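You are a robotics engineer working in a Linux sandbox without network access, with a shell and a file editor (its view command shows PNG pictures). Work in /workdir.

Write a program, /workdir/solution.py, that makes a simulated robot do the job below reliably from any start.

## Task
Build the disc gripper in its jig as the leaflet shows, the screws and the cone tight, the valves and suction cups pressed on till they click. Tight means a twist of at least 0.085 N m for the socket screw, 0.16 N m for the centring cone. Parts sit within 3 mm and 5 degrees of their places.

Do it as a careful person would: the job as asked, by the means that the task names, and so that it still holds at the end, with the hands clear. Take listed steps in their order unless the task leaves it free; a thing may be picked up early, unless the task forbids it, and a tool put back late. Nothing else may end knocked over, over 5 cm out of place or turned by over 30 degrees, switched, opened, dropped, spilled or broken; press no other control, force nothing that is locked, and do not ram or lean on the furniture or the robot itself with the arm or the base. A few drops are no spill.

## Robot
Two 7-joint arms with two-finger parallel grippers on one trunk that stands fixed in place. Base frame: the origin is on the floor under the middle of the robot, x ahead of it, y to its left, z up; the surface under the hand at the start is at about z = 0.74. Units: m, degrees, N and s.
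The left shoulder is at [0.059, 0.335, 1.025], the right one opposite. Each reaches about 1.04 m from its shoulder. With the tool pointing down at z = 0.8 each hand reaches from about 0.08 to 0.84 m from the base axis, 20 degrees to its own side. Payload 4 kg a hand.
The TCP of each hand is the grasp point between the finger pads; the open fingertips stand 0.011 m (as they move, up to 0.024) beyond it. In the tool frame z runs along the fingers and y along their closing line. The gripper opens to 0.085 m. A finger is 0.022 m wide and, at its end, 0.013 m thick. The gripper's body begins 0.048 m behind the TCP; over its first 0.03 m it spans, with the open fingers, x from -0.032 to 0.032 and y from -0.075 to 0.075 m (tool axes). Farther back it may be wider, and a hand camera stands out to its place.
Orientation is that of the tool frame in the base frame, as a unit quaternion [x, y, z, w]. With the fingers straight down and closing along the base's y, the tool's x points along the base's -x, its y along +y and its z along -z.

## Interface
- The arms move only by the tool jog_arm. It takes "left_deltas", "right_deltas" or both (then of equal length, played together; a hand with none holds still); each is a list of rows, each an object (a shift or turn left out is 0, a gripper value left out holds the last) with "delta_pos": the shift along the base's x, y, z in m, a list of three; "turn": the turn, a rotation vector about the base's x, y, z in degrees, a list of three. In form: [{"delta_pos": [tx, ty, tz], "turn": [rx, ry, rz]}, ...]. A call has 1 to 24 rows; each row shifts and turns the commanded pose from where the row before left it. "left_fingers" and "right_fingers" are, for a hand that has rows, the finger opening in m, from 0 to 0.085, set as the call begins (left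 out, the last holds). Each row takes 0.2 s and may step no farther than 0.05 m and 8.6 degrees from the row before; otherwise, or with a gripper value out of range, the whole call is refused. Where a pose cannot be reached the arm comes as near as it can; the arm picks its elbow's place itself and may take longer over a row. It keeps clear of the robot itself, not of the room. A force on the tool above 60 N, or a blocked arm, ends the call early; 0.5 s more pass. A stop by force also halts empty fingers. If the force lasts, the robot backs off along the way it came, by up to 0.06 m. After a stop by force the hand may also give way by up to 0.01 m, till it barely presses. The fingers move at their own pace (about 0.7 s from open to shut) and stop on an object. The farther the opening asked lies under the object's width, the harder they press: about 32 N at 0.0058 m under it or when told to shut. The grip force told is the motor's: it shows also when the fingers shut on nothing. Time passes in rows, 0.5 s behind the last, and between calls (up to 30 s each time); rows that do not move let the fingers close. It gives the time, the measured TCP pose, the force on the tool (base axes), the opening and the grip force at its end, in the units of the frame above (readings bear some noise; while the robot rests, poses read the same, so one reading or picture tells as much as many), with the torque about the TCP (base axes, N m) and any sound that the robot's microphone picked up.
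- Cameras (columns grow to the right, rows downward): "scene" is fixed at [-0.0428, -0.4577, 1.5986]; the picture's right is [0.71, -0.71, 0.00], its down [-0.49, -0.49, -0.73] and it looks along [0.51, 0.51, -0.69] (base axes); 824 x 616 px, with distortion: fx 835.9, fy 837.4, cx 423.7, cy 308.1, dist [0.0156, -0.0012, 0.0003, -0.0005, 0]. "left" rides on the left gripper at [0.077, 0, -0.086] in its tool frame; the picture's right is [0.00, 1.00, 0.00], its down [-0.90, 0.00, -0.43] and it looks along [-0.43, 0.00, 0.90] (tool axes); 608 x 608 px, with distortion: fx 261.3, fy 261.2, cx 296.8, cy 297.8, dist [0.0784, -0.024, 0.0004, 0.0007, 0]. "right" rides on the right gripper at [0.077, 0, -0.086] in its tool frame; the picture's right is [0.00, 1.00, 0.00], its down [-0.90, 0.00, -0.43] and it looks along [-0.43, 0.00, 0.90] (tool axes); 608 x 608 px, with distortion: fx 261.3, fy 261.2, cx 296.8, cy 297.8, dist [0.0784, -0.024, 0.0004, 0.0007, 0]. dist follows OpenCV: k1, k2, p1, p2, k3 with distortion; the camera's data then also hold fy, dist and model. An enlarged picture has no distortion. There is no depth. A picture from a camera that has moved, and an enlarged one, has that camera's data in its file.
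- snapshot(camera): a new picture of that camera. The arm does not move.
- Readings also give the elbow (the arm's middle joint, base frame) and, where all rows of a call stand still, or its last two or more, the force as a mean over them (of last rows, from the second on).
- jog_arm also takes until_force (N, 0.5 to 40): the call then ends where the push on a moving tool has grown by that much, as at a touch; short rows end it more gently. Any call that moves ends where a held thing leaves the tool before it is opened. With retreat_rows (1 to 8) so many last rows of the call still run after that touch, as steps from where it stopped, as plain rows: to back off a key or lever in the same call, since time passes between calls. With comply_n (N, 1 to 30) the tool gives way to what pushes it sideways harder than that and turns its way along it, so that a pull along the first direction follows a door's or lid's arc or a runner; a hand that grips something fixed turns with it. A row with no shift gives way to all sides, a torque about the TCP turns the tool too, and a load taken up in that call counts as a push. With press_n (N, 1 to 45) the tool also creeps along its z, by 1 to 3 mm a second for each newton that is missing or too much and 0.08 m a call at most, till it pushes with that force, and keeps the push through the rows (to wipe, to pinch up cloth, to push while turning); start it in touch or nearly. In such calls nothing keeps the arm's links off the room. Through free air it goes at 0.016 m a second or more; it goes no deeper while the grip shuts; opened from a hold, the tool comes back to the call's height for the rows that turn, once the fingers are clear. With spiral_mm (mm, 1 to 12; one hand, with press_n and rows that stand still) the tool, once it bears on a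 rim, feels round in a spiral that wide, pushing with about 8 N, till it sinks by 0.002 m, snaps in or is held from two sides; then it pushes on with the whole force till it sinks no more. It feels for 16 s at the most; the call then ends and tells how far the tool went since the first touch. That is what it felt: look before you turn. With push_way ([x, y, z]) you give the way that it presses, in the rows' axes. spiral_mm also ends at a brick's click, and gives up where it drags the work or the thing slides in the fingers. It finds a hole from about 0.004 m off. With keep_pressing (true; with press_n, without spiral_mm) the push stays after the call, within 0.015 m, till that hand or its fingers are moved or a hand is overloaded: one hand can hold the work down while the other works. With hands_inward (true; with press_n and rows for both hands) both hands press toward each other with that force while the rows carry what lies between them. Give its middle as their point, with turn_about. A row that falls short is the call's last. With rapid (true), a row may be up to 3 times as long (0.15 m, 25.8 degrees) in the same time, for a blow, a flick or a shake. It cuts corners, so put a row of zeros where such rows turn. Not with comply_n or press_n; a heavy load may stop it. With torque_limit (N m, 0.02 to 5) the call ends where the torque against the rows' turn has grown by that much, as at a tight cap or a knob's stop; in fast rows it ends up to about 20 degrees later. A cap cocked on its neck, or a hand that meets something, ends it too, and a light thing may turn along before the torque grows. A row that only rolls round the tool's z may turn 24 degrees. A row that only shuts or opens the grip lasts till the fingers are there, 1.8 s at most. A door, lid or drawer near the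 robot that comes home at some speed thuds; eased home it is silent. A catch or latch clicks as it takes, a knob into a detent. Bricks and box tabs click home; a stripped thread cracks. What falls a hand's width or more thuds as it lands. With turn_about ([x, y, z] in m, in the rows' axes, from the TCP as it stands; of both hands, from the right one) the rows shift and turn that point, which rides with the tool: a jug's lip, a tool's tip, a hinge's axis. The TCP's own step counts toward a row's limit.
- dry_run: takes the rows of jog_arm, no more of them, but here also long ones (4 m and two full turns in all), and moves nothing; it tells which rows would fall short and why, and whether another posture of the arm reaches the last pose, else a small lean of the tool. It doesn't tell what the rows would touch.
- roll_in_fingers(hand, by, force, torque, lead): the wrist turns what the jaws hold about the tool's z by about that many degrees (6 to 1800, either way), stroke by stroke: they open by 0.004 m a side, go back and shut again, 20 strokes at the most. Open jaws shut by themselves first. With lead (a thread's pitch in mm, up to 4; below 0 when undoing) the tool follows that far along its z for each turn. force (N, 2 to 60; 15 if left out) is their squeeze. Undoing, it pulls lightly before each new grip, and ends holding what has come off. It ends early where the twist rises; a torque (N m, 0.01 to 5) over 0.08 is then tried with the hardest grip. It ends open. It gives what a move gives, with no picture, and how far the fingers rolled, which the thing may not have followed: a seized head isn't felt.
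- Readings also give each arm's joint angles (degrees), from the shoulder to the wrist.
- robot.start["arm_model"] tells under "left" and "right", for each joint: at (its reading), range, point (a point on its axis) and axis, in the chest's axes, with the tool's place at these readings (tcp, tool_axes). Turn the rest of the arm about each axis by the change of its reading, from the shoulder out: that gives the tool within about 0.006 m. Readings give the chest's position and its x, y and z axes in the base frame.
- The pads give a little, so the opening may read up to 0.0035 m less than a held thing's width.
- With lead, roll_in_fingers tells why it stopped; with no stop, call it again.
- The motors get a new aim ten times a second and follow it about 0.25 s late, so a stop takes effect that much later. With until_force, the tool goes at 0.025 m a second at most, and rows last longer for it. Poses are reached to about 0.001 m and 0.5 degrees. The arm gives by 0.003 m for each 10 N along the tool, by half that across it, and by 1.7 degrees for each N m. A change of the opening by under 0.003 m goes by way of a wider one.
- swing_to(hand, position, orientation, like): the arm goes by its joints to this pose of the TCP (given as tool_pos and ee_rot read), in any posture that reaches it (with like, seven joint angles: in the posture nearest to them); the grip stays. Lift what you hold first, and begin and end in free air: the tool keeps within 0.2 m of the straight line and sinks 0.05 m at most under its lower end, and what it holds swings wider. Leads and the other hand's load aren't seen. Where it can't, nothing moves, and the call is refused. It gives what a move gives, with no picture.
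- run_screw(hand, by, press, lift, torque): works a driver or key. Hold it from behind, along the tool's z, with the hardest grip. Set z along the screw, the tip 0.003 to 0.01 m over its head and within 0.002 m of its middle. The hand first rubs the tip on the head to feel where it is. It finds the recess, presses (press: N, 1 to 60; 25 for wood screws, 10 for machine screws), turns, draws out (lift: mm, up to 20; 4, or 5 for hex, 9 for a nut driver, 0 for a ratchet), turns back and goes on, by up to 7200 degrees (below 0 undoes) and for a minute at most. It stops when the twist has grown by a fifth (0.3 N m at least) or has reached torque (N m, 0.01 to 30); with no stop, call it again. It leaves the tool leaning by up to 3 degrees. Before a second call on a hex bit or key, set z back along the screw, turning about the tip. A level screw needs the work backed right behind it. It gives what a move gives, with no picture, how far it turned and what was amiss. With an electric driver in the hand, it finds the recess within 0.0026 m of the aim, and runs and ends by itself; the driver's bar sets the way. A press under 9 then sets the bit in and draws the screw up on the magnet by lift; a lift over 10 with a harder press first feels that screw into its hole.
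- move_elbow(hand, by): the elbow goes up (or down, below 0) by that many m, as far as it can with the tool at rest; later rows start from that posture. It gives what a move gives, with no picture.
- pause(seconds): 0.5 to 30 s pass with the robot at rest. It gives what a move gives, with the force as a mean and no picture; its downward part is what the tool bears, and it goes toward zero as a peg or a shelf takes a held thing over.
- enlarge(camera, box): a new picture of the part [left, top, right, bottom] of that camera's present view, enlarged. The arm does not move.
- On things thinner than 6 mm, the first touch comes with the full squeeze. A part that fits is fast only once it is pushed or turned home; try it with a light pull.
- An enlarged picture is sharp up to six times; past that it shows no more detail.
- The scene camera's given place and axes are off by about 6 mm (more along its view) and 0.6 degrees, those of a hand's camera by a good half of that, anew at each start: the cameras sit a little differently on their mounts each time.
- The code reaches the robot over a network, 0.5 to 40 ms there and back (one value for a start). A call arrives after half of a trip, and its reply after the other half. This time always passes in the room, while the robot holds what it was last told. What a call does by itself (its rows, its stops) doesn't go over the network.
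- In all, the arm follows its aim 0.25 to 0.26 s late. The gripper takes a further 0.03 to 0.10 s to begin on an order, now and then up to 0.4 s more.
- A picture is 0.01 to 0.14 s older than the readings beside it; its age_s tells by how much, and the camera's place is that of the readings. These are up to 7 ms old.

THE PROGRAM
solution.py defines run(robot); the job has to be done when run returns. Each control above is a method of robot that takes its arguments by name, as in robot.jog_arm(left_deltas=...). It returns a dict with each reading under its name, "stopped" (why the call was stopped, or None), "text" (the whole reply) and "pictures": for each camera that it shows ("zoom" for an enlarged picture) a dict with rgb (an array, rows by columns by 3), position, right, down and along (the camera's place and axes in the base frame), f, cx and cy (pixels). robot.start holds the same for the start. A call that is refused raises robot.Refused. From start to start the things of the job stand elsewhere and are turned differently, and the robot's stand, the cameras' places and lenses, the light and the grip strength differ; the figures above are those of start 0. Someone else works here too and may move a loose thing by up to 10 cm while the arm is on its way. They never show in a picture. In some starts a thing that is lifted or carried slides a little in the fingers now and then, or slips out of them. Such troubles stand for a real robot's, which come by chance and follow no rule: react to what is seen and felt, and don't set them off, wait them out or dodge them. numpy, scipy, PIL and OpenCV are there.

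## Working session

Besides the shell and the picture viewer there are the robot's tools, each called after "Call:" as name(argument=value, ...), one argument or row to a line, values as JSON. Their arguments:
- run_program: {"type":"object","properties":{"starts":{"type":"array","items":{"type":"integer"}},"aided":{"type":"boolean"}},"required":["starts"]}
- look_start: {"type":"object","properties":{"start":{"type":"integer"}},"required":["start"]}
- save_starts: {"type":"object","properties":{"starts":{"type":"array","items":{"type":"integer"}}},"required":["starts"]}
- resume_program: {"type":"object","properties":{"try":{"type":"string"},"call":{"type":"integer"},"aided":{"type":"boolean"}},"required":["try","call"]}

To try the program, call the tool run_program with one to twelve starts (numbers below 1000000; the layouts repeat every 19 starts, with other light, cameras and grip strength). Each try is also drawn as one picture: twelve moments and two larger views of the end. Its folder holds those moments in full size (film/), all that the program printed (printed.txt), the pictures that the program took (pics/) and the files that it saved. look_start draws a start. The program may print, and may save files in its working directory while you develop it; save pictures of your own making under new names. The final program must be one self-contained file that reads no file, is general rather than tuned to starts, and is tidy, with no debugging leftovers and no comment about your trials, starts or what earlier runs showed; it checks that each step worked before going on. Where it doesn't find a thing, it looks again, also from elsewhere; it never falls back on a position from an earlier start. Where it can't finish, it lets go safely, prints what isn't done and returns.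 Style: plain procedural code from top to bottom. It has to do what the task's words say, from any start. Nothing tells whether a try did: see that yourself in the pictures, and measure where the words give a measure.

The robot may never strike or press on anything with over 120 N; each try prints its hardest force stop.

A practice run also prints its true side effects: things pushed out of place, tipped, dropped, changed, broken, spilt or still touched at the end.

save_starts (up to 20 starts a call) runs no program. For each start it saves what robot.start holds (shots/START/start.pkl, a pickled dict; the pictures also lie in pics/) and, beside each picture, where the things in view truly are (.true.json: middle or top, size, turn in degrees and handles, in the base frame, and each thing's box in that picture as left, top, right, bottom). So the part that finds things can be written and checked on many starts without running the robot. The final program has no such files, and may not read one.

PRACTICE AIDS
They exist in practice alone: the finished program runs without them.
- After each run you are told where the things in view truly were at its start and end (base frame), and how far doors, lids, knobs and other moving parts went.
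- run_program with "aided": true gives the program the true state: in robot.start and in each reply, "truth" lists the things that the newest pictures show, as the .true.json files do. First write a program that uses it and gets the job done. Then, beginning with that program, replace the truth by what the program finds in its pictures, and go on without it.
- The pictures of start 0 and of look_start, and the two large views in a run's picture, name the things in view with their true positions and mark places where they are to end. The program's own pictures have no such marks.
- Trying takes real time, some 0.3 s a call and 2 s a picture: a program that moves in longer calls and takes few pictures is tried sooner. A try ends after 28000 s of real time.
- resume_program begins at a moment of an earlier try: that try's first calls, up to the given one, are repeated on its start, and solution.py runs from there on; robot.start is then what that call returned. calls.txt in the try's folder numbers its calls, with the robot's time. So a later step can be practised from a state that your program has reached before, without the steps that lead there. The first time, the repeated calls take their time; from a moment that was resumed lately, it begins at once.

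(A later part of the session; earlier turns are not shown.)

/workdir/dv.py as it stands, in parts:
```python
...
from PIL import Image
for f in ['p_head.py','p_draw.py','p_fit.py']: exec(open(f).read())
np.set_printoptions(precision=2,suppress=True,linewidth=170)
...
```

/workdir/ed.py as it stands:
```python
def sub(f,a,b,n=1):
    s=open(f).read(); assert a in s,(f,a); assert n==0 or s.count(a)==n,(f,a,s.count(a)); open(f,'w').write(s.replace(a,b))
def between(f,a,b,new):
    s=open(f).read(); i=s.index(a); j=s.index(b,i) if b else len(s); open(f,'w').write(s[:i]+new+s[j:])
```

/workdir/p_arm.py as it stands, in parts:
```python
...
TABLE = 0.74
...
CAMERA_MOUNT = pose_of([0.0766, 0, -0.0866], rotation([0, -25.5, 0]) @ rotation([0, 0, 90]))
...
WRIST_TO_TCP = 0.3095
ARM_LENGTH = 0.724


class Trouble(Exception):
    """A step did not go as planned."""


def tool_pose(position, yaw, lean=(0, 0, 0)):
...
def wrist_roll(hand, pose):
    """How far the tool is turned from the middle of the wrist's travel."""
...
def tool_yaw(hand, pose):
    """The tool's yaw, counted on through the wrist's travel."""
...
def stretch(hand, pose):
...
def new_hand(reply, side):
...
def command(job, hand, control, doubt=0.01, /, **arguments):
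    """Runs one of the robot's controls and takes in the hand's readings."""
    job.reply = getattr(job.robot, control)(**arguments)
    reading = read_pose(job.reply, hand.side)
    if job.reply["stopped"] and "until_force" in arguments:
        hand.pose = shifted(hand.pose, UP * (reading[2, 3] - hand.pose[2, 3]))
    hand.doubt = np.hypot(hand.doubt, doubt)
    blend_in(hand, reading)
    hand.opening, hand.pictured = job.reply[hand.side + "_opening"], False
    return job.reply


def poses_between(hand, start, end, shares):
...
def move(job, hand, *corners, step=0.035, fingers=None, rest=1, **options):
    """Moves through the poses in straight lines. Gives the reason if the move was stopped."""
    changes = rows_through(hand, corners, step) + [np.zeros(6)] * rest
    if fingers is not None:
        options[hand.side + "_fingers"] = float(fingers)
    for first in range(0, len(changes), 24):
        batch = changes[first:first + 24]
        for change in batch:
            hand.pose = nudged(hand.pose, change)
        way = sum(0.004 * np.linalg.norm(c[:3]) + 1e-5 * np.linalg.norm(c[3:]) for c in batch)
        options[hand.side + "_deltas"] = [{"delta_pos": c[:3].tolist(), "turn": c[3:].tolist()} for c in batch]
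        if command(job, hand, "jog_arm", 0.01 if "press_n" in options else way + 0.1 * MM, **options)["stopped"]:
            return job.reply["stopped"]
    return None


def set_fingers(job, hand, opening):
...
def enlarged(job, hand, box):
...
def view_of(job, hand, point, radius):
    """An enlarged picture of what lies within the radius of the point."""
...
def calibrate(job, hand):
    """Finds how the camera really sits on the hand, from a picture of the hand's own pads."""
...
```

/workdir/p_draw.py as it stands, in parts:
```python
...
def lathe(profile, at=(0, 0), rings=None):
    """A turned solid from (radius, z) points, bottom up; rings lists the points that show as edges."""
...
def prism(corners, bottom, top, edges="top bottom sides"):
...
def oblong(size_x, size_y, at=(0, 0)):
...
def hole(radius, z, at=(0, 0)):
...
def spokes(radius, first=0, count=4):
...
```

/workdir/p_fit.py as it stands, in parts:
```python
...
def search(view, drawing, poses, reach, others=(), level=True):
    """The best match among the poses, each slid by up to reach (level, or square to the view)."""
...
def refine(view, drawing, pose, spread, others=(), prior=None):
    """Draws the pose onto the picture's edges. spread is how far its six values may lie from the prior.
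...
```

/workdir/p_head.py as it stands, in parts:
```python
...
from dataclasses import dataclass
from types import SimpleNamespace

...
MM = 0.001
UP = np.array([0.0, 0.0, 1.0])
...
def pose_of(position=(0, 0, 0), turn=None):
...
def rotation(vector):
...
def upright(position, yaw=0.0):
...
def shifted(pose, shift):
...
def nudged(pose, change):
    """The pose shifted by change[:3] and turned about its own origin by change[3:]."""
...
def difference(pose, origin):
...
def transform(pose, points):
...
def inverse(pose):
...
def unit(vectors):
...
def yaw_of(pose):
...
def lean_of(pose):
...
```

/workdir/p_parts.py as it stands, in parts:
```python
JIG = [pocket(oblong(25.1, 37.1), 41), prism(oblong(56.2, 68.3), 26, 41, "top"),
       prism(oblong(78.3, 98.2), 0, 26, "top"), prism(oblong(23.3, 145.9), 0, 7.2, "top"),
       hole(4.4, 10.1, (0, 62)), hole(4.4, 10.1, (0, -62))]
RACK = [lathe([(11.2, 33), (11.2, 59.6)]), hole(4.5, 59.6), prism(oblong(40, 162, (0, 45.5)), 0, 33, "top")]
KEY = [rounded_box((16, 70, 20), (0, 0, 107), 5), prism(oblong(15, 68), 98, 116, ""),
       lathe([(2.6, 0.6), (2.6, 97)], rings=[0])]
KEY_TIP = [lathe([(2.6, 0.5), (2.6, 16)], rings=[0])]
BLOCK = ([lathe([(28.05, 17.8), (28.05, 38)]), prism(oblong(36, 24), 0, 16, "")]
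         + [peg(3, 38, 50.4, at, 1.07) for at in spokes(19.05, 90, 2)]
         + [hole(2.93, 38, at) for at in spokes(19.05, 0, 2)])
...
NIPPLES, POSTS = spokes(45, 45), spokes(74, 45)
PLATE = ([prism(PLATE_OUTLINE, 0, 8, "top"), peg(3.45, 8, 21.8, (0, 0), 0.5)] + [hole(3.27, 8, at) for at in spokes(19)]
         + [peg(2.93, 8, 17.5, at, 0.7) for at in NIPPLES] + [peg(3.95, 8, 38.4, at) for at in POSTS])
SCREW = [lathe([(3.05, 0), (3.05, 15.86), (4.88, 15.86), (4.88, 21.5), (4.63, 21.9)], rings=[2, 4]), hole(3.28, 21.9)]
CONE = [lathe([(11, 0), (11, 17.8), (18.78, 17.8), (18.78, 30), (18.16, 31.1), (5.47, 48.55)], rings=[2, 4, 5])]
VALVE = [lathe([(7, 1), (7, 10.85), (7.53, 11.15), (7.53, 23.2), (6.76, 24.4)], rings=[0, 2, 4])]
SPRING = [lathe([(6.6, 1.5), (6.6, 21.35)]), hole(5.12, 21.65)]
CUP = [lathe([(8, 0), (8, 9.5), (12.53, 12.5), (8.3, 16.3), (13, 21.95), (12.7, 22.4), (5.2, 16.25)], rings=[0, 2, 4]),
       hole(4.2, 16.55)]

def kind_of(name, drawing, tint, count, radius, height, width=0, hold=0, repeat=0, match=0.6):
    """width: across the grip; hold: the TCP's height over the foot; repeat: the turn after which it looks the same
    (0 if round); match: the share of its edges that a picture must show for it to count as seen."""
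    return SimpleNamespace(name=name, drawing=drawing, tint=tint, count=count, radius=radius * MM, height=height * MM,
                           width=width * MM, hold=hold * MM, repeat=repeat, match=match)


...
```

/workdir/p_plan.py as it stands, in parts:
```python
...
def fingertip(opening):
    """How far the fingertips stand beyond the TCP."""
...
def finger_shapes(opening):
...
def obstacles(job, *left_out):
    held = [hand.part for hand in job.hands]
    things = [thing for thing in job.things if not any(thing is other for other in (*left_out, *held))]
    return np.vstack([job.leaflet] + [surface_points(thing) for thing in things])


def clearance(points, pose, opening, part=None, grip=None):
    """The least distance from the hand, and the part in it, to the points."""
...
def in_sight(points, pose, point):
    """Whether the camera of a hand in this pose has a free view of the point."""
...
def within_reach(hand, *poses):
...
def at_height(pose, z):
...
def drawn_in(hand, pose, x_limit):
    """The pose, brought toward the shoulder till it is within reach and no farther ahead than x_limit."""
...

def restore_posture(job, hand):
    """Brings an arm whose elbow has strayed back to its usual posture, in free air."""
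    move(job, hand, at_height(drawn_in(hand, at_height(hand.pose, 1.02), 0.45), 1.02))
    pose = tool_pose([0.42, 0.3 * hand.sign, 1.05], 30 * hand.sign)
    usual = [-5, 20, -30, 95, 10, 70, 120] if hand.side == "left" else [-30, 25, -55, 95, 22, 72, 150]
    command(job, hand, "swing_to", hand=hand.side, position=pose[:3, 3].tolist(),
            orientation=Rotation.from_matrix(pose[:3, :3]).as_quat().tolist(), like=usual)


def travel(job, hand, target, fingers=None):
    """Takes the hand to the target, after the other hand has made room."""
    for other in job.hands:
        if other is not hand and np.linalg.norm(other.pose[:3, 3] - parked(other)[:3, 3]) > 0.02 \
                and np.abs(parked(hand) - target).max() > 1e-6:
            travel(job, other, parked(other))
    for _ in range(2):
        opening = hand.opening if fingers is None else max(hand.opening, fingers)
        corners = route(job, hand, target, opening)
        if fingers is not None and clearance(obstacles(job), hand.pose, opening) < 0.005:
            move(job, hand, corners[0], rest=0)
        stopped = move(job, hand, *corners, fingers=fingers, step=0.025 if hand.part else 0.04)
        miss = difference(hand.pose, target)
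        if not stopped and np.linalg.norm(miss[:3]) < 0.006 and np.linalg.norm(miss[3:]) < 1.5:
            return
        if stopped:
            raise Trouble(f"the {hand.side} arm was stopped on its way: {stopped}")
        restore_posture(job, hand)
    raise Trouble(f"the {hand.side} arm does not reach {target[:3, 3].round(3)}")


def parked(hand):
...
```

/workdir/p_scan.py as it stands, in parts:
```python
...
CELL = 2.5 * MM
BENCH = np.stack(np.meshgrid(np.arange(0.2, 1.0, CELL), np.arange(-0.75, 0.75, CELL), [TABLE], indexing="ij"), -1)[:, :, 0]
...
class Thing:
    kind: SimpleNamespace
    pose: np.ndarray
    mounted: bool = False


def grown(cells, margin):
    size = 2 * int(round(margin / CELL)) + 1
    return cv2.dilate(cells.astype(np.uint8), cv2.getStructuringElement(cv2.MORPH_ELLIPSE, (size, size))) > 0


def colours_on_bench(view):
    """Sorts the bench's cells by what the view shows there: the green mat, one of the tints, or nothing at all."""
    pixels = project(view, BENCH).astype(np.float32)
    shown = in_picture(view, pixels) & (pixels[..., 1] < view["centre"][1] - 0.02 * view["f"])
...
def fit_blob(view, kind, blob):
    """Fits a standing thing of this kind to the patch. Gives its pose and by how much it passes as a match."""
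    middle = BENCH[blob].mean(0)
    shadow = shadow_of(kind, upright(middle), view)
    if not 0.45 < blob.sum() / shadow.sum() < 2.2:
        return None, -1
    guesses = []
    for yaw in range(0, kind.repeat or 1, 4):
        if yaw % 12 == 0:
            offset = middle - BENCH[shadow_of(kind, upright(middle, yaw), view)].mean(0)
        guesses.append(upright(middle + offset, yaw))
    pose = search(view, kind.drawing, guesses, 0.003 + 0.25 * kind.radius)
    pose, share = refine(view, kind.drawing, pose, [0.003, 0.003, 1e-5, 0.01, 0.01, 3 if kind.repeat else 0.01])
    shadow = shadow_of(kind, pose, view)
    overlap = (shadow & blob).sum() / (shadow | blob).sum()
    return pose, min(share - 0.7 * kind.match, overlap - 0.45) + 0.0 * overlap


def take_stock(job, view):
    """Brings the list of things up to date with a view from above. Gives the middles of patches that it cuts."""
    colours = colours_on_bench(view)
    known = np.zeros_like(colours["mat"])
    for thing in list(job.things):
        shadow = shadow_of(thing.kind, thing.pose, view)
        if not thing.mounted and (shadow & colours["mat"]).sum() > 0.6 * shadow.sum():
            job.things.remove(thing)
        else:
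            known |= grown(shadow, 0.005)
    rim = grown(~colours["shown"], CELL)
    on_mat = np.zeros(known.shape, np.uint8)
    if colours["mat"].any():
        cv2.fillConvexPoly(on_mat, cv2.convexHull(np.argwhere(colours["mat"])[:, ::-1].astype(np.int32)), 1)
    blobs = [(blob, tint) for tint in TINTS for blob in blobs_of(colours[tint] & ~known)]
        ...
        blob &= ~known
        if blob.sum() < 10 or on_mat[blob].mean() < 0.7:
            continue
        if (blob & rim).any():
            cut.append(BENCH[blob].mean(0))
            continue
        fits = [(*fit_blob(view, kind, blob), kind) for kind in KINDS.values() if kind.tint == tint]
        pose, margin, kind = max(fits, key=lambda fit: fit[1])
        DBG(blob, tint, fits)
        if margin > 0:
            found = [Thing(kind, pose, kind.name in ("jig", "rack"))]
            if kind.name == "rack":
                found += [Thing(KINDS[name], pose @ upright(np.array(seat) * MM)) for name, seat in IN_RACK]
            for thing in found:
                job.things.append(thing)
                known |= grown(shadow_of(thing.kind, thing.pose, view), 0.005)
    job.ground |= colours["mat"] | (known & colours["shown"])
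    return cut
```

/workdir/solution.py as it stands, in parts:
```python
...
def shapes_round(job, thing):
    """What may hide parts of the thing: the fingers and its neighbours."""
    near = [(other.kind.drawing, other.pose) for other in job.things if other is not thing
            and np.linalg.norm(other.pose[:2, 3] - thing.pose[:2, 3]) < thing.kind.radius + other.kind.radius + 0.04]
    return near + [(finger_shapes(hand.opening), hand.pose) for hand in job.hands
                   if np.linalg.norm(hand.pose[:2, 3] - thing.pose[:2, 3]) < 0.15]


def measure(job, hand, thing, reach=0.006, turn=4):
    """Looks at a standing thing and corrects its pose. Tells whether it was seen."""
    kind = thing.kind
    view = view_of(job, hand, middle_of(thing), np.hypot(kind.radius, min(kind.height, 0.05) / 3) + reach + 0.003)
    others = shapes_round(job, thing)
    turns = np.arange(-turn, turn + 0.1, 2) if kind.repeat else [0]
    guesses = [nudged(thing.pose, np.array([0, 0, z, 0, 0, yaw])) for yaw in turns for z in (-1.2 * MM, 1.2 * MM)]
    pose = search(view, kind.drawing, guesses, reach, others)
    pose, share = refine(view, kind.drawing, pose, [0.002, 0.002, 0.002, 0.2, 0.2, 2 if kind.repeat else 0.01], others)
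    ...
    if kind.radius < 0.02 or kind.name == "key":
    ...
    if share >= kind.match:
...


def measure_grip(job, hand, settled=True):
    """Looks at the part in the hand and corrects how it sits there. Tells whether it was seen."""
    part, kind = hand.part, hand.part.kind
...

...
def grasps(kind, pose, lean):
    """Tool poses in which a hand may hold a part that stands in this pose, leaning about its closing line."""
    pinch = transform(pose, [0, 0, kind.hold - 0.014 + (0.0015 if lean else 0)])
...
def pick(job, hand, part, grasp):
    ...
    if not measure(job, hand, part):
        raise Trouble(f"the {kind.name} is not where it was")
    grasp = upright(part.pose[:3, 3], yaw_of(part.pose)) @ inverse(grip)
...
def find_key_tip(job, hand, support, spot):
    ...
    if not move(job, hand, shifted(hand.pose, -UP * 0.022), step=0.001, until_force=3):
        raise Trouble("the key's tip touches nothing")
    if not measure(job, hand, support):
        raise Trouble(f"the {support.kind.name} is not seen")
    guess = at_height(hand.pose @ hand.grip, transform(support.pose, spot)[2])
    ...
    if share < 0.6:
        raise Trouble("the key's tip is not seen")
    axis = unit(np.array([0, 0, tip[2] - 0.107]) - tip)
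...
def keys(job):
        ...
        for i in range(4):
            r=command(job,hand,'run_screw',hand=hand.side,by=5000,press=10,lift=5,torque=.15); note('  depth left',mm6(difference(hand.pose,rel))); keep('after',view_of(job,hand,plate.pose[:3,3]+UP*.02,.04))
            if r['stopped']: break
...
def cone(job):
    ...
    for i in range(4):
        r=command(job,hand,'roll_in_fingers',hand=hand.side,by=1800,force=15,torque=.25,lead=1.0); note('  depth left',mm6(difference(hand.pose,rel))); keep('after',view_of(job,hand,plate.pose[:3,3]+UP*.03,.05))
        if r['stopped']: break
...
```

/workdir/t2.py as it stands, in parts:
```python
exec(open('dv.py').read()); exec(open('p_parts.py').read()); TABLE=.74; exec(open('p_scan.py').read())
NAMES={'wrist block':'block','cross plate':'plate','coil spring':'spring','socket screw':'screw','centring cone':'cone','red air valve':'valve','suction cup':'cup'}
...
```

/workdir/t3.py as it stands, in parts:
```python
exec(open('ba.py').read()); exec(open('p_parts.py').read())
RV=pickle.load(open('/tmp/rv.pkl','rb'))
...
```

```bash
cd /workdir && cp p_job.py old_job.py && python3 - <<'E'
exec(open('ed.py').read())
sub('p_parts.py','''RACK = [lathe([(11.2, 33), (11.2, 59.6)]), hole(4.5, 59.6), prism(oblong(40, 162, (0, 45.5)), 0, 33, "top")]''',
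'''RACK = [lathe([(11.2, 33), (11.2, 59.6)]), hole(4.5, 59.6), prism(oblong(39.8, 158, (0, 44.5)), 0, 33, "top"),
        prism(oblong(23.3, 205, (0, 44.5)), 0, 7.2, "top"), hole(4.4, 10.1, (0, -46)), hole(4.4, 10.1, (0, 135))]''')
sub('p_parts.py','(2.6, 16)]','(2.6, 11)]')
between('p_parts.py','def kind_of(',None,'''def kind_of(name, drawing, tint, count, repeat=0, match=0.6, **lengths):
    """What the program knows of one kind of thing.

    repeat: the turn after which it looks the same (0 if round).
    match: the share of its edges that a picture must show for it to count as seen.
    width: across the grip. hold: the TCP's height over its foot.
    gap: how high over its seat it is lined up. back: how far the hand steps back there to see past it.
    entry: if it bears higher than this over its seat, it has missed the opening.
    """
    lengths = {name: length * MM for name, length in {"back": 0, **lengths}.items()}
    return SimpleNamespace(name=name, drawing=drawing, tint=tint, count=count, repeat=repeat, match=match, **lengths)


KINDS = {kind.name: kind for kind in [
    kind_of("jig", JIG, "grey", 1, 180, 0.5, radius=75, height=40),
    kind_of("rack", RACK, "grey", 1, 360, 0.5, radius=60, height=60),
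    kind_of("key", KEY, "yellow", 1, 360, 0.3, radius=36, height=117, width=16, hold=105, gap=42, entry=20),
    kind_of("block", BLOCK, "blue", 1, 180, radius=28, height=50, width=56, hold=41, gap=24, back=35, entry=8),
    kind_of("plate", PLATE, "grey", 1, 90, 0.5, radius=85, height=38, width=68, hold=19.5, gap=20, back=40, entry=6),
    kind_of("screw", SCREW, "grey", 2, 0, 0.5, radius=5, height=22, width=10, hold=36, gap=18, entry=7),
    kind_of("cone", CONE, "grey", 1, 0, 0.5, radius=19, height=48, width=37, hold=36, gap=22, entry=9),
    kind_of("valve", VALVE, "red", 4, 0, 0.5, radius=7.5, height=24, width=14.8, hold=29, gap=17, entry=5),
    kind_of("spring", SPRING, "grey", 4, 0, 0.33, radius=7, height=22, width=13.7, hold=28, gap=37, entry=8),
    kind_of("cup", CUP, "orange", 4, 0, 0.5, radius=13, height=22, width=25, hold=29, gap=18, entry=6)]}
IN_RACK = [("key", (0, 0, 25)), ("screw", (0, 64.5, 24)), ("screw", (0, 104.5, 24))]
''')
sub('p_scan.py','overlap - 0.45) + 0.0 * overlap','overlap - 0.45)')
sub('p_scan.py','        DBG(blob, tint, fits)\n','')
sub('p_scan.py','''    mounted: bool = False
''','''    mounted: bool = False
    home: np.ndarray = None


def named(job, name):
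    return [thing for thing in job.things if thing.kind.name == name]


def missing(job):
    return [name for name, kind in KINDS.items() if len(named(job, name)) < kind.count]
''')
sub('p_scan.py','''                found += [Thing(KINDS[name], pose @ upright(np.array(seat) * MM)) for name, seat in IN_RACK]
''','''                homes = [(name, upright(np.array(place) * MM)) for name, place in IN_RACK]
                found += [Thing(KINDS[name], pose @ home, home=home) for name, home in homes]
''')
sub('p_scan.py','if not thing.mounted and (shadow','if not thing.mounted and thing.home is None and (shadow')
open('p_scan.py','a').write('''

def lookout(hand, spot):
    """The pose from which the hand's camera looks down on the spot, as steeply as its reach allows."""
    outward = unit(np.cross(UP, hand.shoulder - spot))
    for lean in range(0, 40, 2):
        pose = pose_of(spot, rotation(outward * lean)) @ tool_pose([-0.07, 0, 0.355], 180 * hand.sign)
        if stretch(hand, pose) < ARM_LENGTH - 0.03:
            break
    return pose


def scan(job, place):
    spot = np.array([np.clip(place[0], 0.38, 0.78), np.clip(place[1], -0.6, 0.6), TABLE])
    hand = job.hands[0 if spot[1] >= 0 else 1]
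    travel(job, hand, lookout(hand, spot))
    return take_stock(job, enlarged(job, hand, (159, 13, 435, 289)))


def places_on_bench(xs, ys):
    """A grid of places, the left hand's first, in the order of a short path."""
    return [(x, y) for row, y in enumerate(ys) for x in xs[::(-1) ** row]]


def look_round(job, places, thorough=False):
    """Scans the places, and then what their views cut, till nothing is missing."""
    cut = []
    for place in places:
        if thorough or missing(job):
            cut += scan(job, place)
    while cut and missing(job):
        place = cut.pop(0)
        if not job.ground[tuple(np.round((place - BENCH[0, 0])[:2] / CELL).astype(int))]:
            scan(job, place)
            cut = [other for other in cut if np.linalg.norm(other - place) > 0.06]


def look_again(job, near):
    """Searches for what is missing, first near the given place, then all over the bench from other viewpoints."""
    ring = near[:2] + np.vstack([(0, 0), spokes(0.13, 45)])
    look_round(job, ring)
    look_round(job, places_on_bench((0.4, 0.56, 0.76), (0.6, 0.37, 0.12, -0.12, -0.37, -0.6)))
    if missing(job):
        raise GiveUp("not found: " + ", ".join(missing(job)))


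def far_wall(ground):
    """Points on whatever closes off the bench's far side, such as the leaflet, which leans away."""
    closed = ndimage.binary_opening(~ground & (BENCH[..., 0] > 0.55), np.ones((16, 3)))
    starts = ndimage.minimum_filter1d(np.where(closed, BENCH[..., 0], 2).min(0) + 2 * ~ground[100:140].any(0), 13)
    return np.array([(x + 0.3 * z, y, TABLE + z) for x, y in zip(starts[::5], BENCH[0, ::5, 1]) if x < 0.87
                     for z in np.arange(0, 0.28, 0.015)]).reshape(-1, 3)


def survey(job):
    look_round(job, places_on_bench((0.42, 0.7), (0.5, 0.25, 0.0, -0.25, -0.5)), thorough=True)
    look_again(job, np.array([0.55, 0.0]))
    job.wall = far_wall(job.ground)
''')
sub('p_plan.py','job.leaflet','job.wall',0)
sub('p_arm.py','''    """A step did not go as planned."""
''','''    """A step did not go as planned, and may be tried again."""


class GiveUp(Exception):
    """The job cannot be finished."""
''')
sub('p_arm.py','''    hand.opening, hand.pictured = job.reply[hand.side + "_opening"], False
''','''    hand.opening, hand.pictured = job.reply[hand.side + "_opening"], False
    if hand.part and hand.opening < hand.part.kind.width - 0.005:
        raise Trouble(f"the {hand.part.kind.name} has slipped from the fingers")
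''')
sub('p_arm.py','''    """Moves through the poses in straight lines. Gives the reason if the move was stopped."""''','''    """Moves through the poses in straight lines. Tells whether a touch that it felt for has stopped it."""''')
sub('p_arm.py','''            return job.reply["stopped"]
    return None
''','''            if "until_force" not in options and "press_n" not in options:
                raise Trouble(f"the {hand.side} arm was stopped: {job.reply['stopped']}")
            return True
    return False
''')
between('p_plan.py','        stopped = move(job, hand, *corners','        restore_posture(job, hand)\n    raise','''        move(job, hand, *corners, fingers=fingers, step=0.025 if hand.part else 0.04)
        miss = difference(hand.pose, target)
        if np.linalg.norm(miss[:3]) < 0.006 and np.linalg.norm(miss[3:]) < 1.5:
            return
''')
E
cat > p_job.py <<'E'


# ---------------------------------------------------------------- seeing a thing from close by

def middle_of(thing):
    return transform(thing.pose, [0, 0, thing.kind.height - min(thing.kind.height / 2, 0.015)])


def shapes_round(job, thing):
    """What may hide parts of the thing: the fingers and its neighbours."""
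    near = [(other.kind.drawing, other.pose) for other in job.things if other is not thing
            and np.linalg.norm(other.pose[:2, 3] - thing.pose[:2, 3]) < thing.kind.radius + other.kind.radius + 0.04]
    return near + [(finger_shapes(hand.opening), hand.pose) for hand in job.hands
                   if np.linalg.norm(hand.pose[:2, 3] - thing.pose[:2, 3]) < 0.15]


def measure(job, hand, thing, reach=0.006, turn=4):
    """Looks at a standing thing and corrects its pose. Tells whether it was seen."""
    kind = thing.kind
    view = view_of(job, hand, middle_of(thing), np.hypot(kind.radius, min(kind.height, 0.05) / 3) + reach + 0.003)
    others = shapes_round(job, thing)
    turns = np.arange(-turn, turn + 0.1, 2) if kind.repeat else [0]
    guesses = [nudged(thing.pose, np.array([0, 0, z, 0, 0, yaw])) for yaw in turns for z in (-1.2 * MM, 1.2 * MM)]
    pose = search(view, kind.drawing, guesses, reach, others)
    pose, share = refine(view, kind.drawing, pose, [0.002, 0.002, 0.002, 0.2, 0.2, 2 if kind.repeat else 0.01], others)
    if kind.radius < 0.02 or kind.name == "key":
        sight = middle_of(thing) - view["pose"][:3, 3]
        pose = shifted(pose, sight * (thing.pose[2, 3] - pose[2, 3]) / sight[2])
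    if share >= kind.match:
        thing.pose = pose
    return share >= kind.match


def measure_grip(job, hand, settled=True):
    """Looks at the part in the hand and corrects how it sits there. Tells whether it was seen."""
    part, kind = hand.part, hand.part.kind
    view = view_of(job, hand, transform(hand.pose @ hand.grip, [0, 0, kind.height / 2]),
                   np.hypot(kind.radius, kind.height / 3) + 0.008)
    view["pose"] = hand.mount
    others = [(finger_shapes(hand.opening - MM), np.eye(4))]
    guesses = [shifted(hand.grip, [0, 0, z * MM]) for z in (-2, 0, 2, 4)]
    grip = search(view, kind.drawing, guesses, 0.004, others, level=False)
    grip, share = refine(view, kind.drawing, grip, [0.002, 0.002, 0.002, 1, 2, 3 if kind.repeat else 0.01], others)
    if kind.radius < 0.015:
        sight = unit(transform(grip, [0, 0, kind.height / 2]) - hand.mount[:3, 3])
        axis = 0 if settled else 2
        grip = shifted(grip, sight * (hand.grip[axis, 3] - grip[axis, 3]) / sight[axis])
    if share >= kind.match:
        hand.grip = grip
    part.pose = hand.pose @ hand.grip
    return share >= kind.match


# ---------------------------------------------------------------- choosing a grip

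def open_width(kind, margin=0.013):
    return min(kind.width + margin, 0.083)


def grasps(kind, pose, lean):
    """Tool poses in which a hand may hold a part that stands in this pose, leaning about its closing line."""
    pinch = transform(pose, [0, 0, kind.hold - 0.014 + (0.0015 if lean else 0)])
    first, step = {"plate": (0, 90), "key": (90, 180)}.get(kind.name, (0, 15))
    return [tool_pose(pinch, yaw_of(pose) + yaw) @ pose_of(turn=rotation([0, lean, 0])) @ pose_of([0, 0, -0.014])
            for yaw in range(first, 360, step)]


def viewpoint(kind, release):
    """Where the hand stops on its way to the release, to see both its part and the seat."""
    return shifted(release, UP * (kind.gap + 0.8 * kind.back) - release[:3, 0] * kind.back)


def best_release(hand, kind, grip, target, points):
    """The room and the tool pose in which the hand can best set its part on the target."""
    best = (-np.inf, -np.inf, None)
    for yaw in range(0, 360, kind.repeat or 15):
        pose = target @ upright([0, 0, 0], yaw) @ inverse(grip)
        if within_reach(hand, pose, viewpoint(kind, pose)):
            room = clearance(points, pose, open_width(kind, 0.008))
            worth = min(room, 0.004) + 0.1 * min(room, 0.015) - 3e-6 * abs(abs(wrist_roll(hand, pose)) - 100)
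            best = max(best, (worth, room, pose), key=lambda option: option[0])
    return best[1:]


def plan(job, parts, targets, leans):
    """The part, hand, grasp and target that leave the most room at both ends, with the least lean."""
    options = []
    ends = obstacles(job, *parts)
    for lean in leans:
        for part, hand in product(parts, job.hands):
            points, releases = obstacles(job, part), {}
            for grasp in grasps(part.kind, part.pose, lean):
                hover = shifted(grasp, UP * HOVER)
                if not (within_reach(hand, grasp, hover) and in_sight(points, hover, middle_of(part))):
                    continue
                room = clearance(points, grasp, open_width(part.kind))
                for index, target in enumerate(targets):
                    if part.kind.repeat or index not in releases:
                        releases[index] = best_release(hand, part.kind, inverse(grasp) @ part.pose, target, ends)
                    end_room, release = releases[index]
                    if release is None:
                        continue
                    worth = (min(room, 0.003) + min(end_room, 0.003) + 0.2 * min(room, 0.012) + 0.1 * min(end_room, 0.012)
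                             - 1e-4 * abs(lean) - 3e-6 * abs(tool_yaw(hand, release) - tool_yaw(hand, grasp))
                             - 0.03 * sum(max(0, stretch(hand, pose) - 0.67) for pose in (grasp, release)))
                    options.append(SimpleNamespace(worth=worth, room=room, end_room=end_room, part=part, hand=hand,
                                                   grasp=grasp))
        if any(min(option.room, option.end_room) > 0.002 for option in options):
            break
    return max(options, key=lambda option: option.worth, default=None)


def free_spot(job, part):
    """A place on the bench, well clear of other things, that both hands reach."""
    room = ndimage.distance_transform_edt(job.ground) * CELL
    for point in obstacles(job, part)[::10]:
        room = np.minimum(room + 0.0, np.linalg.norm(BENCH[..., :2] - point[:2], axis=-1))
    far = np.max([np.linalg.norm(BENCH[..., :2] - hand.shoulder[:2], axis=-1) for hand in job.hands], 0)
    worth = np.minimum(room, part.kind.radius + 0.06) - 0.3 * np.maximum(far - 0.62, 0) - 0.01 * far
    return upright(BENCH[np.unravel_index(worth.argmax(), worth.shape)])


# ---------------------------------------------------------------- picking up and setting in

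def pick(job, hand, part, grasp):
    kind = part.kind
    grip = inverse(grasp) @ upright(part.pose[:3, 3], yaw_of(part.pose))
    travel(job, hand, shifted(grasp, UP * HOVER), open_width(kind))
    if not measure(job, hand, part):
        raise Lost(part, "is not where it was")
    grasp = upright(part.pose[:3, 3], yaw_of(part.pose)) @ inverse(grip)
    move(job, hand, at_height(grasp, hand.pose[2, 3]), rest=0)
    if move(job, hand, grasp, until_force=6, rest=0):
        raise Lost(part, "is in the way of the fingers")
    if not kind.repeat:
        lean = np.radians(180 - lean_of(grasp))
        gap = (grasp[2, 3] - part.pose[2, 3] - fingertip(hand.opening) * np.cos(lean) - 0.009 * np.sin(lean)
               - (0.009 if kind.name == "screw" else 0))
        if move(job, hand, shifted(hand.pose, -UP * (gap + 0.004)), step=0.001, until_force=3):
            move(job, hand, shifted(hand.pose, UP * gap), rest=0)
        else:
            move(job, hand, grasp, rest=0)
    if abs(set_fingers(job, hand, 0) - kind.width) > 0.004:
        set_fingers(job, hand, open_width(kind))
        raise Lost(part, "is not between the fingers")
    hand.part, hand.grip = part, grip
    if kind.name != "key":
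        measure_grip(job, hand, settled=False)
    move(job, hand, shifted(hand.pose, UP * HOVER), step=0.012)


def line_up(job, hand, support, seats):
    """Brings the held part over one of the seats (poses in the support's frame), by what the camera shows of both.

    Gives that seat and the tool pose in which the part sits in it.
    """
    kind, points = hand.part.kind, obstacles(job)
    options = [(*best_release(hand, kind, hand.grip, support.pose @ seat, points), seat) for seat in seats]
    _, release, seat = max(options, key=lambda option: option[0])
    if release is None:
        raise Trouble(f"the {kind.name} cannot reach its place in this grip")
    seated = inverse(support.pose) @ release @ hand.grip
    travel(job, hand, viewpoint(kind, release))
    if kind.name != "key" and not measure_grip(job, hand):
        raise Trouble(f"the {kind.name} has shifted in the fingers")
    if not measure(job, hand, support):
        raise Trouble(f"the {support.kind.name} is not seen")
    release = support.pose @ seated @ inverse(hand.grip)
    move(job, hand, shifted(release, UP * kind.gap), step=0.01, rest=0)
    return seat, release


def lower(job, hand, release):
    """Lowers the held part into its seat, feeling round for the opening if it bears on the rim."""
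    kind = hand.part.kind
    move(job, hand, shifted(release, -UP * 0.004), step=0.002, until_force=4 if kind.radius < 0.02 else 8)
    if hand.pose[2, 3] - release[2, 3] > kind.entry:
        move(job, hand, rest=3, press_n=8, spiral_mm=3, push_way=[0, 0, -1])
    if hand.pose[2, 3] - release[2, 3] > kind.entry:
        raise Trouble(f"the {kind.name} does not go in")


def let_go(job, hand, pose):
    """Leaves the held part standing in the pose and draws the hand back."""
    part, hand.part = hand.part, None
    part.pose = pose
    set_fingers(job, hand, max(hand.opening, open_width(part.kind, 0.008)))
    move(job, hand, shifted(hand.pose, UP * HOVER), step=0.015)
    return part


def put_down(job, hand):
    """Stands the held thing in its place in the rack, or else on a free spot of the bench."""
    part = hand.part
    if part.home is not None:
        rack = named(job, "rack")[0]
        if part.kind.name == "key":
            find_key_tip(job, hand, rack, np.array([0, 0.032, 0.033]))
        _, release = line_up(job, hand, rack, [part.home])
        lower(job, hand, release)
    else:
        _, release = best_release(hand, part.kind, hand.grip, free_spot(job, part), obstacles(job))
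        if release is None:
            raise Trouble(f"there is no place to put the {part.kind.name} down")
        travel(job, hand, shifted(release, UP * 0.02))
        move(job, hand, shifted(release, -UP * 0.006), step=0.002, until_force=4)
    let_go(job, hand, release @ hand.grip)
    if not measure(job, hand, part):
        raise Lost(part, "does not stand where it was put")


def fetch(job, name, targets, leans=LEANS):
    """Gives a hand that holds a part of this kind in a grip that suits one of the targets.

    A part that no hand can take straight there is first put down where both reach it.
    """
    for hand in job.hands:
        if hand.part:
            return hand
    parts = [thing for thing in named(job, name) if not thing.mounted]
    choice = plan(job, parts, targets, leans)
    if (choice is None or choice.room < 0) and parts[0].home is None:
        detour = plan(job, parts, [free_spot(job, parts[0])], LEANS)
        if detour and detour.room > 0:
            pick(job, detour.hand, detour.part, detour.grasp)
            put_down(job, detour.hand)
            choice = plan(job, parts, targets, leans)
    if choice is None:
        raise GiveUp(f"no hand can bring the {name} to its place")
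    pick(job, choice.hand, choice.part, choice.grasp)
    return choice.hand


# ---------------------------------------------------------------- the key

def upright_key(hand, support, place):
    """The key's pose on a place of the support, leaning a little toward the shoulder if the arm is at full stretch."""
    tip, yaw = transform(support.pose, place), yaw_of(hand.pose @ hand.grip)
    outward = unit(np.cross(UP, hand.shoulder - tip))
    for lean in np.arange(0, 3.1, 0.5):
        pose = pose_of(tip, rotation(outward * lean) @ rotation([0, 0, yaw]))
        if stretch(hand, shifted(pose @ inverse(hand.grip), UP * 0.02)) < ARM_LENGTH - 0.005:
            break
    return pose


def key_over(job, hand, support, place, gap):
    """Brings the key's tip to the gap over a place of the support. Gives the tool pose in which the tip is there."""
    travel(job, hand, shifted(upright_key(hand, support, place) @ inverse(hand.grip), UP * 0.02))
    if not measure(job, hand, support):
        raise Trouble(f"the {support.kind.name} is not seen")
    pose = upright_key(hand, support, place) @ inverse(hand.grip)
    move(job, hand, shifted(pose, UP * gap), step=0.006)
    return pose


def find_key_tip(job, hand, support, place):
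    """Sets the key's tip lightly on a bare place of the support, and reads from a picture where it is in the hand."""
    pose = key_over(job, hand, support, place, 0.012)
    if not move(job, hand, shifted(pose, -UP * 0.008), step=0.001, until_force=3):
        raise Trouble("the key's tip touches nothing")
    measure(job, hand, support)
    guess = at_height(hand.pose @ hand.grip, transform(support.pose, place)[2])
    view = view_of(job, hand, guess[:3, 3], 0.02)
    seen, share = refine(view, KEY_TIP, search(view, KEY_TIP, [guess], 0.008), [0.001, 0.001, 1e-5, 1, 1, 0.01])
    tip = transform(inverse(hand.pose), seen[:3, 3])
    move(job, hand, shifted(hand.pose, UP * 0.022), step=0.01)
    if share < 0.45:
        raise Trouble("the key's tip is not seen")
    axis = unit(np.array([0, 0, tip[2] - 0.107]) - tip)
    hand.grip = pose_of(tip, rotation(np.degrees(np.cross(hand.grip[:3, 2], axis))) @ hand.grip[:3, :3])


# ---------------------------------------------------------------- the steps of the leaflet

def set_in(job, name, support, seats, fasten=None, leans=LEANS):
    """Sets one part of this kind into one of the seats, which is then taken off the list."""
    hand = fetch(job, name, [support.pose @ seat for seat in seats], leans)
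    seat, release = line_up(job, hand, support, seats)
    pose = release @ hand.grip
    lower(job, hand, release)
    if fasten:
        fasten(job, hand)
    part = let_go(job, hand, pose)
    part.mounted = True
    measure(job, hand, part)
    seats[:] = [other for other in seats if other is not seat]


def press_home(job, hand):
    """Presses the held part down, harder and harder, till it clicks."""
    for force in (12, 20, 30, 40):
        if "snap" not in job.reply["text"]:
            move(job, hand, rest=8, press_n=force, push_way=[0, 0, -1])
    if "snap" not in job.reply["text"]:
        raise Trouble(f"the {hand.part.kind.name} does not click home")


def spin_tight(job, hand):
    """Screws the held cone down with the fingers."""
    for _ in range(5):
        reply = command(job, hand, "roll_in_fingers", hand=hand.side, by=1800, force=15, torque=CONE_TORQUE, lead=1.0)
        if reply["stopped"]:
            return
    raise Trouble("the cone does not come tight")


def tighten(job, plate, seat):
    """Drives the screw that stands in this seat of the plate down with the key, till it is tight."""
    rack = named(job, "rack")[0]
    hand = fetch(job, "key", [rack.pose @ named(job, "key")[0].home], (0,))
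    find_key_tip(job, hand, plate, rotation([0, 0, 45]) @ unit(seat[:3, 3] * [1, 1, 0]) * 0.027 + UP * 0.008)
    head = seat[:3, 3] + UP * KINDS["screw"].height
    for _ in range(8):
        key_over(job, hand, plate, head, 0.005)
        reply = command(job, hand, "run_screw", hand=hand.side, by=5000, press=10, lift=5, torque=SCREW_TORQUE)
        tip = transform(inverse(plate.pose) @ hand.pose @ hand.grip, [0, 0, 0])
        move(job, hand, shifted(hand.pose, UP * 0.012), step=0.005)
        if reply["stopped"] and "twist" in reply["stopped"]:
            return
        head[2] = max(head[2] - 0.002, 0.014)
    raise Trouble("the screw does not come tight")


def recover(job, trouble):
    """Gets the hands clear after a step has failed, and finds again what was lost."""
    lost = [trouble.part] if isinstance(trouble, Lost) else []
    for hand in job.hands:
        if hand.part and hand.opening < hand.part.kind.width - 0.005:
            hand.part.pose = hand.pose @ hand.grip
            lost, hand.part = [hand.part], None
        if hand.pose[2, 3] < 0.95:
            move(job, hand, drawn_in(hand, shifted(hand.pose, UP * HOVER), np.inf), step=0.012)
    for part in lost:
        job.things.remove(part)
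        look_again(job, part.pose[:3, 3])


def insist(job, step, *arguments):
    """Runs a step, and after a mishap runs it again."""
    for _ in range(5):
        try:
            return step(job, *arguments)
        except Trouble as trouble:
            print(trouble)
            recover(job, trouble)
    raise GiveUp("a step keeps failing")


def fill(job, name, support, places, height, fasten=None, leans=LEANS):
    seats = [upright(np.r_[place, height] * MM) for place in places]
    while seats:
        insist(job, set_in, name, support, seats, fasten, leans)


def get_ready(job):
    for hand in job.hands:
        move(job, hand, parked(hand), fingers=0.03)
        calibrate(job, hand)


def build(job):
    get_ready(job)
    insist(job, survey)
    jig = named(job, "jig")[0]
    insist(job, set_in, "block", jig, [upright([0, 0, 0.025], 90)])
    block = named(job, "block")[0]
    insist(job, set_in, "plate", block, [upright([0, 0, 0.038])])
    plate = named(job, "plate")[0]
    threads = transform(inverse(plate.pose) @ block.pose, [(-0.019, 0, 0), (0.019, 0, 0)])[:, :2] / MM
    holes = [min(spokes(19), key=lambda place: np.linalg.norm(place - thread)) for thread in threads]
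    fill(job, "screw", plate, holes, -3)
    for place in holes:
        insist(job, tighten, plate, upright(np.r_[place, -3] * MM))
    insist(job, put_down, next(hand for hand in job.hands if hand.part))
    fill(job, "cone", plate, [(0, 0)], 8, spin_tight, (0,))
    fill(job, "valve", plate, NIPPLES, 8, press_home)
    fill(job, "spring", plate, POSTS, 8)
    fill(job, "cup", plate, POSTS, 28, press_home)


def run(robot):
    job = SimpleNamespace(robot=robot, reply=robot.start, things=[], wall=np.zeros((0, 3)),
                          ground=np.zeros(BENCH.shape[:2], bool),
                          hands=[new_hand(robot.start, side) for side in ("left", "right")])
    try:
        build(job)
    except GiveUp as reason:
        print("Not finished:", reason)
    for hand in job.hands:
        travel(job, hand, parked(hand))
E
python3 - <<'E'
exec(open('ed.py').read())
sub('p_head.py','from types import','from itertools import product\nfrom types import')
sub('p_arm.py','''class GiveUp''','''class Lost(Trouble):
    """A part has to be looked for again."""

    def __init__(self, part, what):
        super().__init__(f"the {part.kind.name} {what}")
        self.part = part


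class GiveUp''')
sub('p_arm.py','ARM_LENGTH = 0.724\n','ARM_LENGTH = 0.724\nHOVER = 0.045\nLEANS = (0, 12, -12, 24, -24)\nSCREW_TORQUE = 0.15\nCONE_TORQUE = 0.25\n')
E
cat > d_log.py <<'E'


import pickle, time, traceback
np.set_printoptions(precision=2, suppress=True, linewidth=200)
LOG=[]; TR=open('trace.txt','w'); NC=[0]; LAST={}
def note(*a): print(*a,file=TR,flush=True)
def keep(tag,view,**k):
    ok,j=cv2.imencode('.jpg',view['rgb'],[1,95])
    LOG.append(dict(tag=tag,jpg=j,view={a:view[a] for a in('f','centre','pose')},**k)); return len(LOG)-1
def mm6(d): return np.round(np.array(d)*[1e3,1e3,1e3,1,1,1],1)
def wrapped(f):
    inner=globals()[f.__name__[1:]]; globals()[f.__name__[1:]]=lambda *a,**k:f(inner,*a,**k)
@wrapped
def _command(inner,job,hand,control,doubt=0.01,/,**a):
    try: return inner(job,hand,control,doubt,**a)
    finally:
        r=job.reply; h=hand.side; NC[0]+=1
        ex=[l for l in r['text'].split('\n') if not l.startswith(('left_','right_','chest','t:','left joints','right joints'))]
        ex=[l.replace('the force on the tool changed by as much as was asked; the commanded pose now lies on the row\'s line, as far along as the tool got','TOUCH') for l in ex]
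        op={k:(round(v,4) if isinstance(v,float) else v) for k,v in a.items() if 'deltas' not in k and k not in('hand','push_way','press','lift','by','lead')}
        note(f"#{NC[0]} {r['t']} {h[0]} {control[:4]}",op or '',np.round(hand.pose[:3,3]*1000,1),f"y{tool_yaw(hand,hand.pose):.0f}",'e',np.round((np.array(r[h+'_tool_pos'])-hand.pose[:3,3])*1e3,1),'F',r[h+'_force'],'T',r[h+'_wrist_torque'],'o',r[h+'_opening'],r[h+'_grasp_force'],ex or '')
@wrapped
def _enlarged(inner,*a): NC[0]+=1; return inner(*a)
@wrapped
def _refine(inner,view,drawing,pose,*a,**k):
    r=inner(view,drawing,pose,*a,**k); LAST.update(view=view,pose=r[0],share=r[1],others=a[1] if len(a)>1 else ()); return r
@wrapped
def _measure(inner,job,hand,thing,*a,**k):
    p=thing.pose; r=inner(job,hand,thing,*a,**k); n=thing.kind.name
    note('  measure',n,keep('m '+n,LAST['view'],pose=LAST['pose'],kind=n,guess=p,hand=hand.pose,opening=hand.opening,things=[(t.kind.name,t.pose) for t in job.things if t is not thing]),mm6(difference(LAST['pose'],p)),(thing.pose[:3,3]*1e3).round(1),round(LAST['share'],2),'' if r else 'UNSEEN'); return r
@wrapped
def _measure_grip(inner,job,hand,*a,**k):
    p=hand.grip; r=inner(job,hand,*a,**k); n=hand.part.kind.name
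    note('  grip',n,keep('g '+n,LAST['view'],pose=LAST['pose'],kind=n,guess=p,opening=hand.opening),mm6(difference(hand.grip,p)),(LAST['pose'][:3,3]*1e3).round(1),round(LAST['share'],2),'' if r else 'UNSEEN'); return r
@wrapped
def _find_key_tip(inner,job,hand,*a):
    try: inner(job,hand,*a)
    finally: note('  tip',keep('tip',LAST['view'],pose=LAST['pose'],kind='key'),hand.grip[:3,3]*1e3,round(LAST['share'],2))
@wrapped
def _take_stock(inner,job,view):
    b=list(job.things); t0=time.process_time(); r=inner(job,view); f=lambda ts:[(t.kind.name,*(t.pose[:2,3]*1e3).round().astype(int).tolist()) for t in ts]
    note('  scan',keep('scan',view,things=[(t.kind.name,t.pose,t.mounted) for t in b]),round(time.process_time()-t0,1),'+',f([t for t in job.things if t not in b]),'-',f([t for t in b if t not in job.things]),'cut',len(r)); return r
@wrapped
def _far_wall(inner,g):
    r=inner(g); LOG.append(dict(tag='ground',ground=np.packbits(g),wall=r)); return r
@wrapped
def _plan(inner,job,parts,*a):
    t0=time.process_time(); r=inner(job,parts,*a); note('==',parts[0].kind.name,r and (r.hand.side,round(float(r.room)*1e3,1),round(float(r.end_room)*1e3,1),round(180-lean_of(r.grasp))),round(time.process_time()-t0,1)); return r
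@wrapped
def _line_up(inner,*a):
    r=inner(*a); LAST['rel']=r[1]; return r
def depth(hand): note('  depth',mm6(difference(hand.pose,LAST['rel'])))
@wrapped
def _lower(inner,job,hand,rel):
    try: inner(job,hand,rel)
    finally: depth(hand)
@wrapped
def _press_home(inner,job,hand):
    try: inner(job,hand)
    finally: depth(hand)
@wrapped
def _recover(inner,job,t): note('!! TROUBLE',t); inner(job,t)
@wrapped
def _calibrate(inner,job,h): r=inner(job,h); note('  calib',r,round(LAST['share'],2),mm6(difference(h.mount,CAMERA_MOUNT))); return r
_run=run
def run(robot):
    try: _run(robot)
    finally: pickle.dump(LOG,open('log.pkl','wb'))
E
cat > mk.sh <<'E'
#!/bin/bash
# mk.sh [extra files] : dev build ; mk.sh final : final build
F="p_head.py p_draw.py p_parts.py p_fit.py p_arm.py p_plan.py p_scan.py p_job.py"
if [ "$1" = final ]; then cat $F > solution.py; else cat $F d_log.py "$@" > solution.py; fi
python3 -c "import ast;ast.parse(open('solution.py').read())" && python3 -m pyflakes solution.py 2>/dev/null | head
E
chmod +x mk.sh; cat > x_survey.py <<'E'
def build(job):
    get_ready(job); insist(job,survey)
E
./mk.sh x_survey.py; python3 -c "
import runpy; runpy.run_path('/workdir/solution.py')"; rm -f trace.txt
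```

```text
(no output)
```

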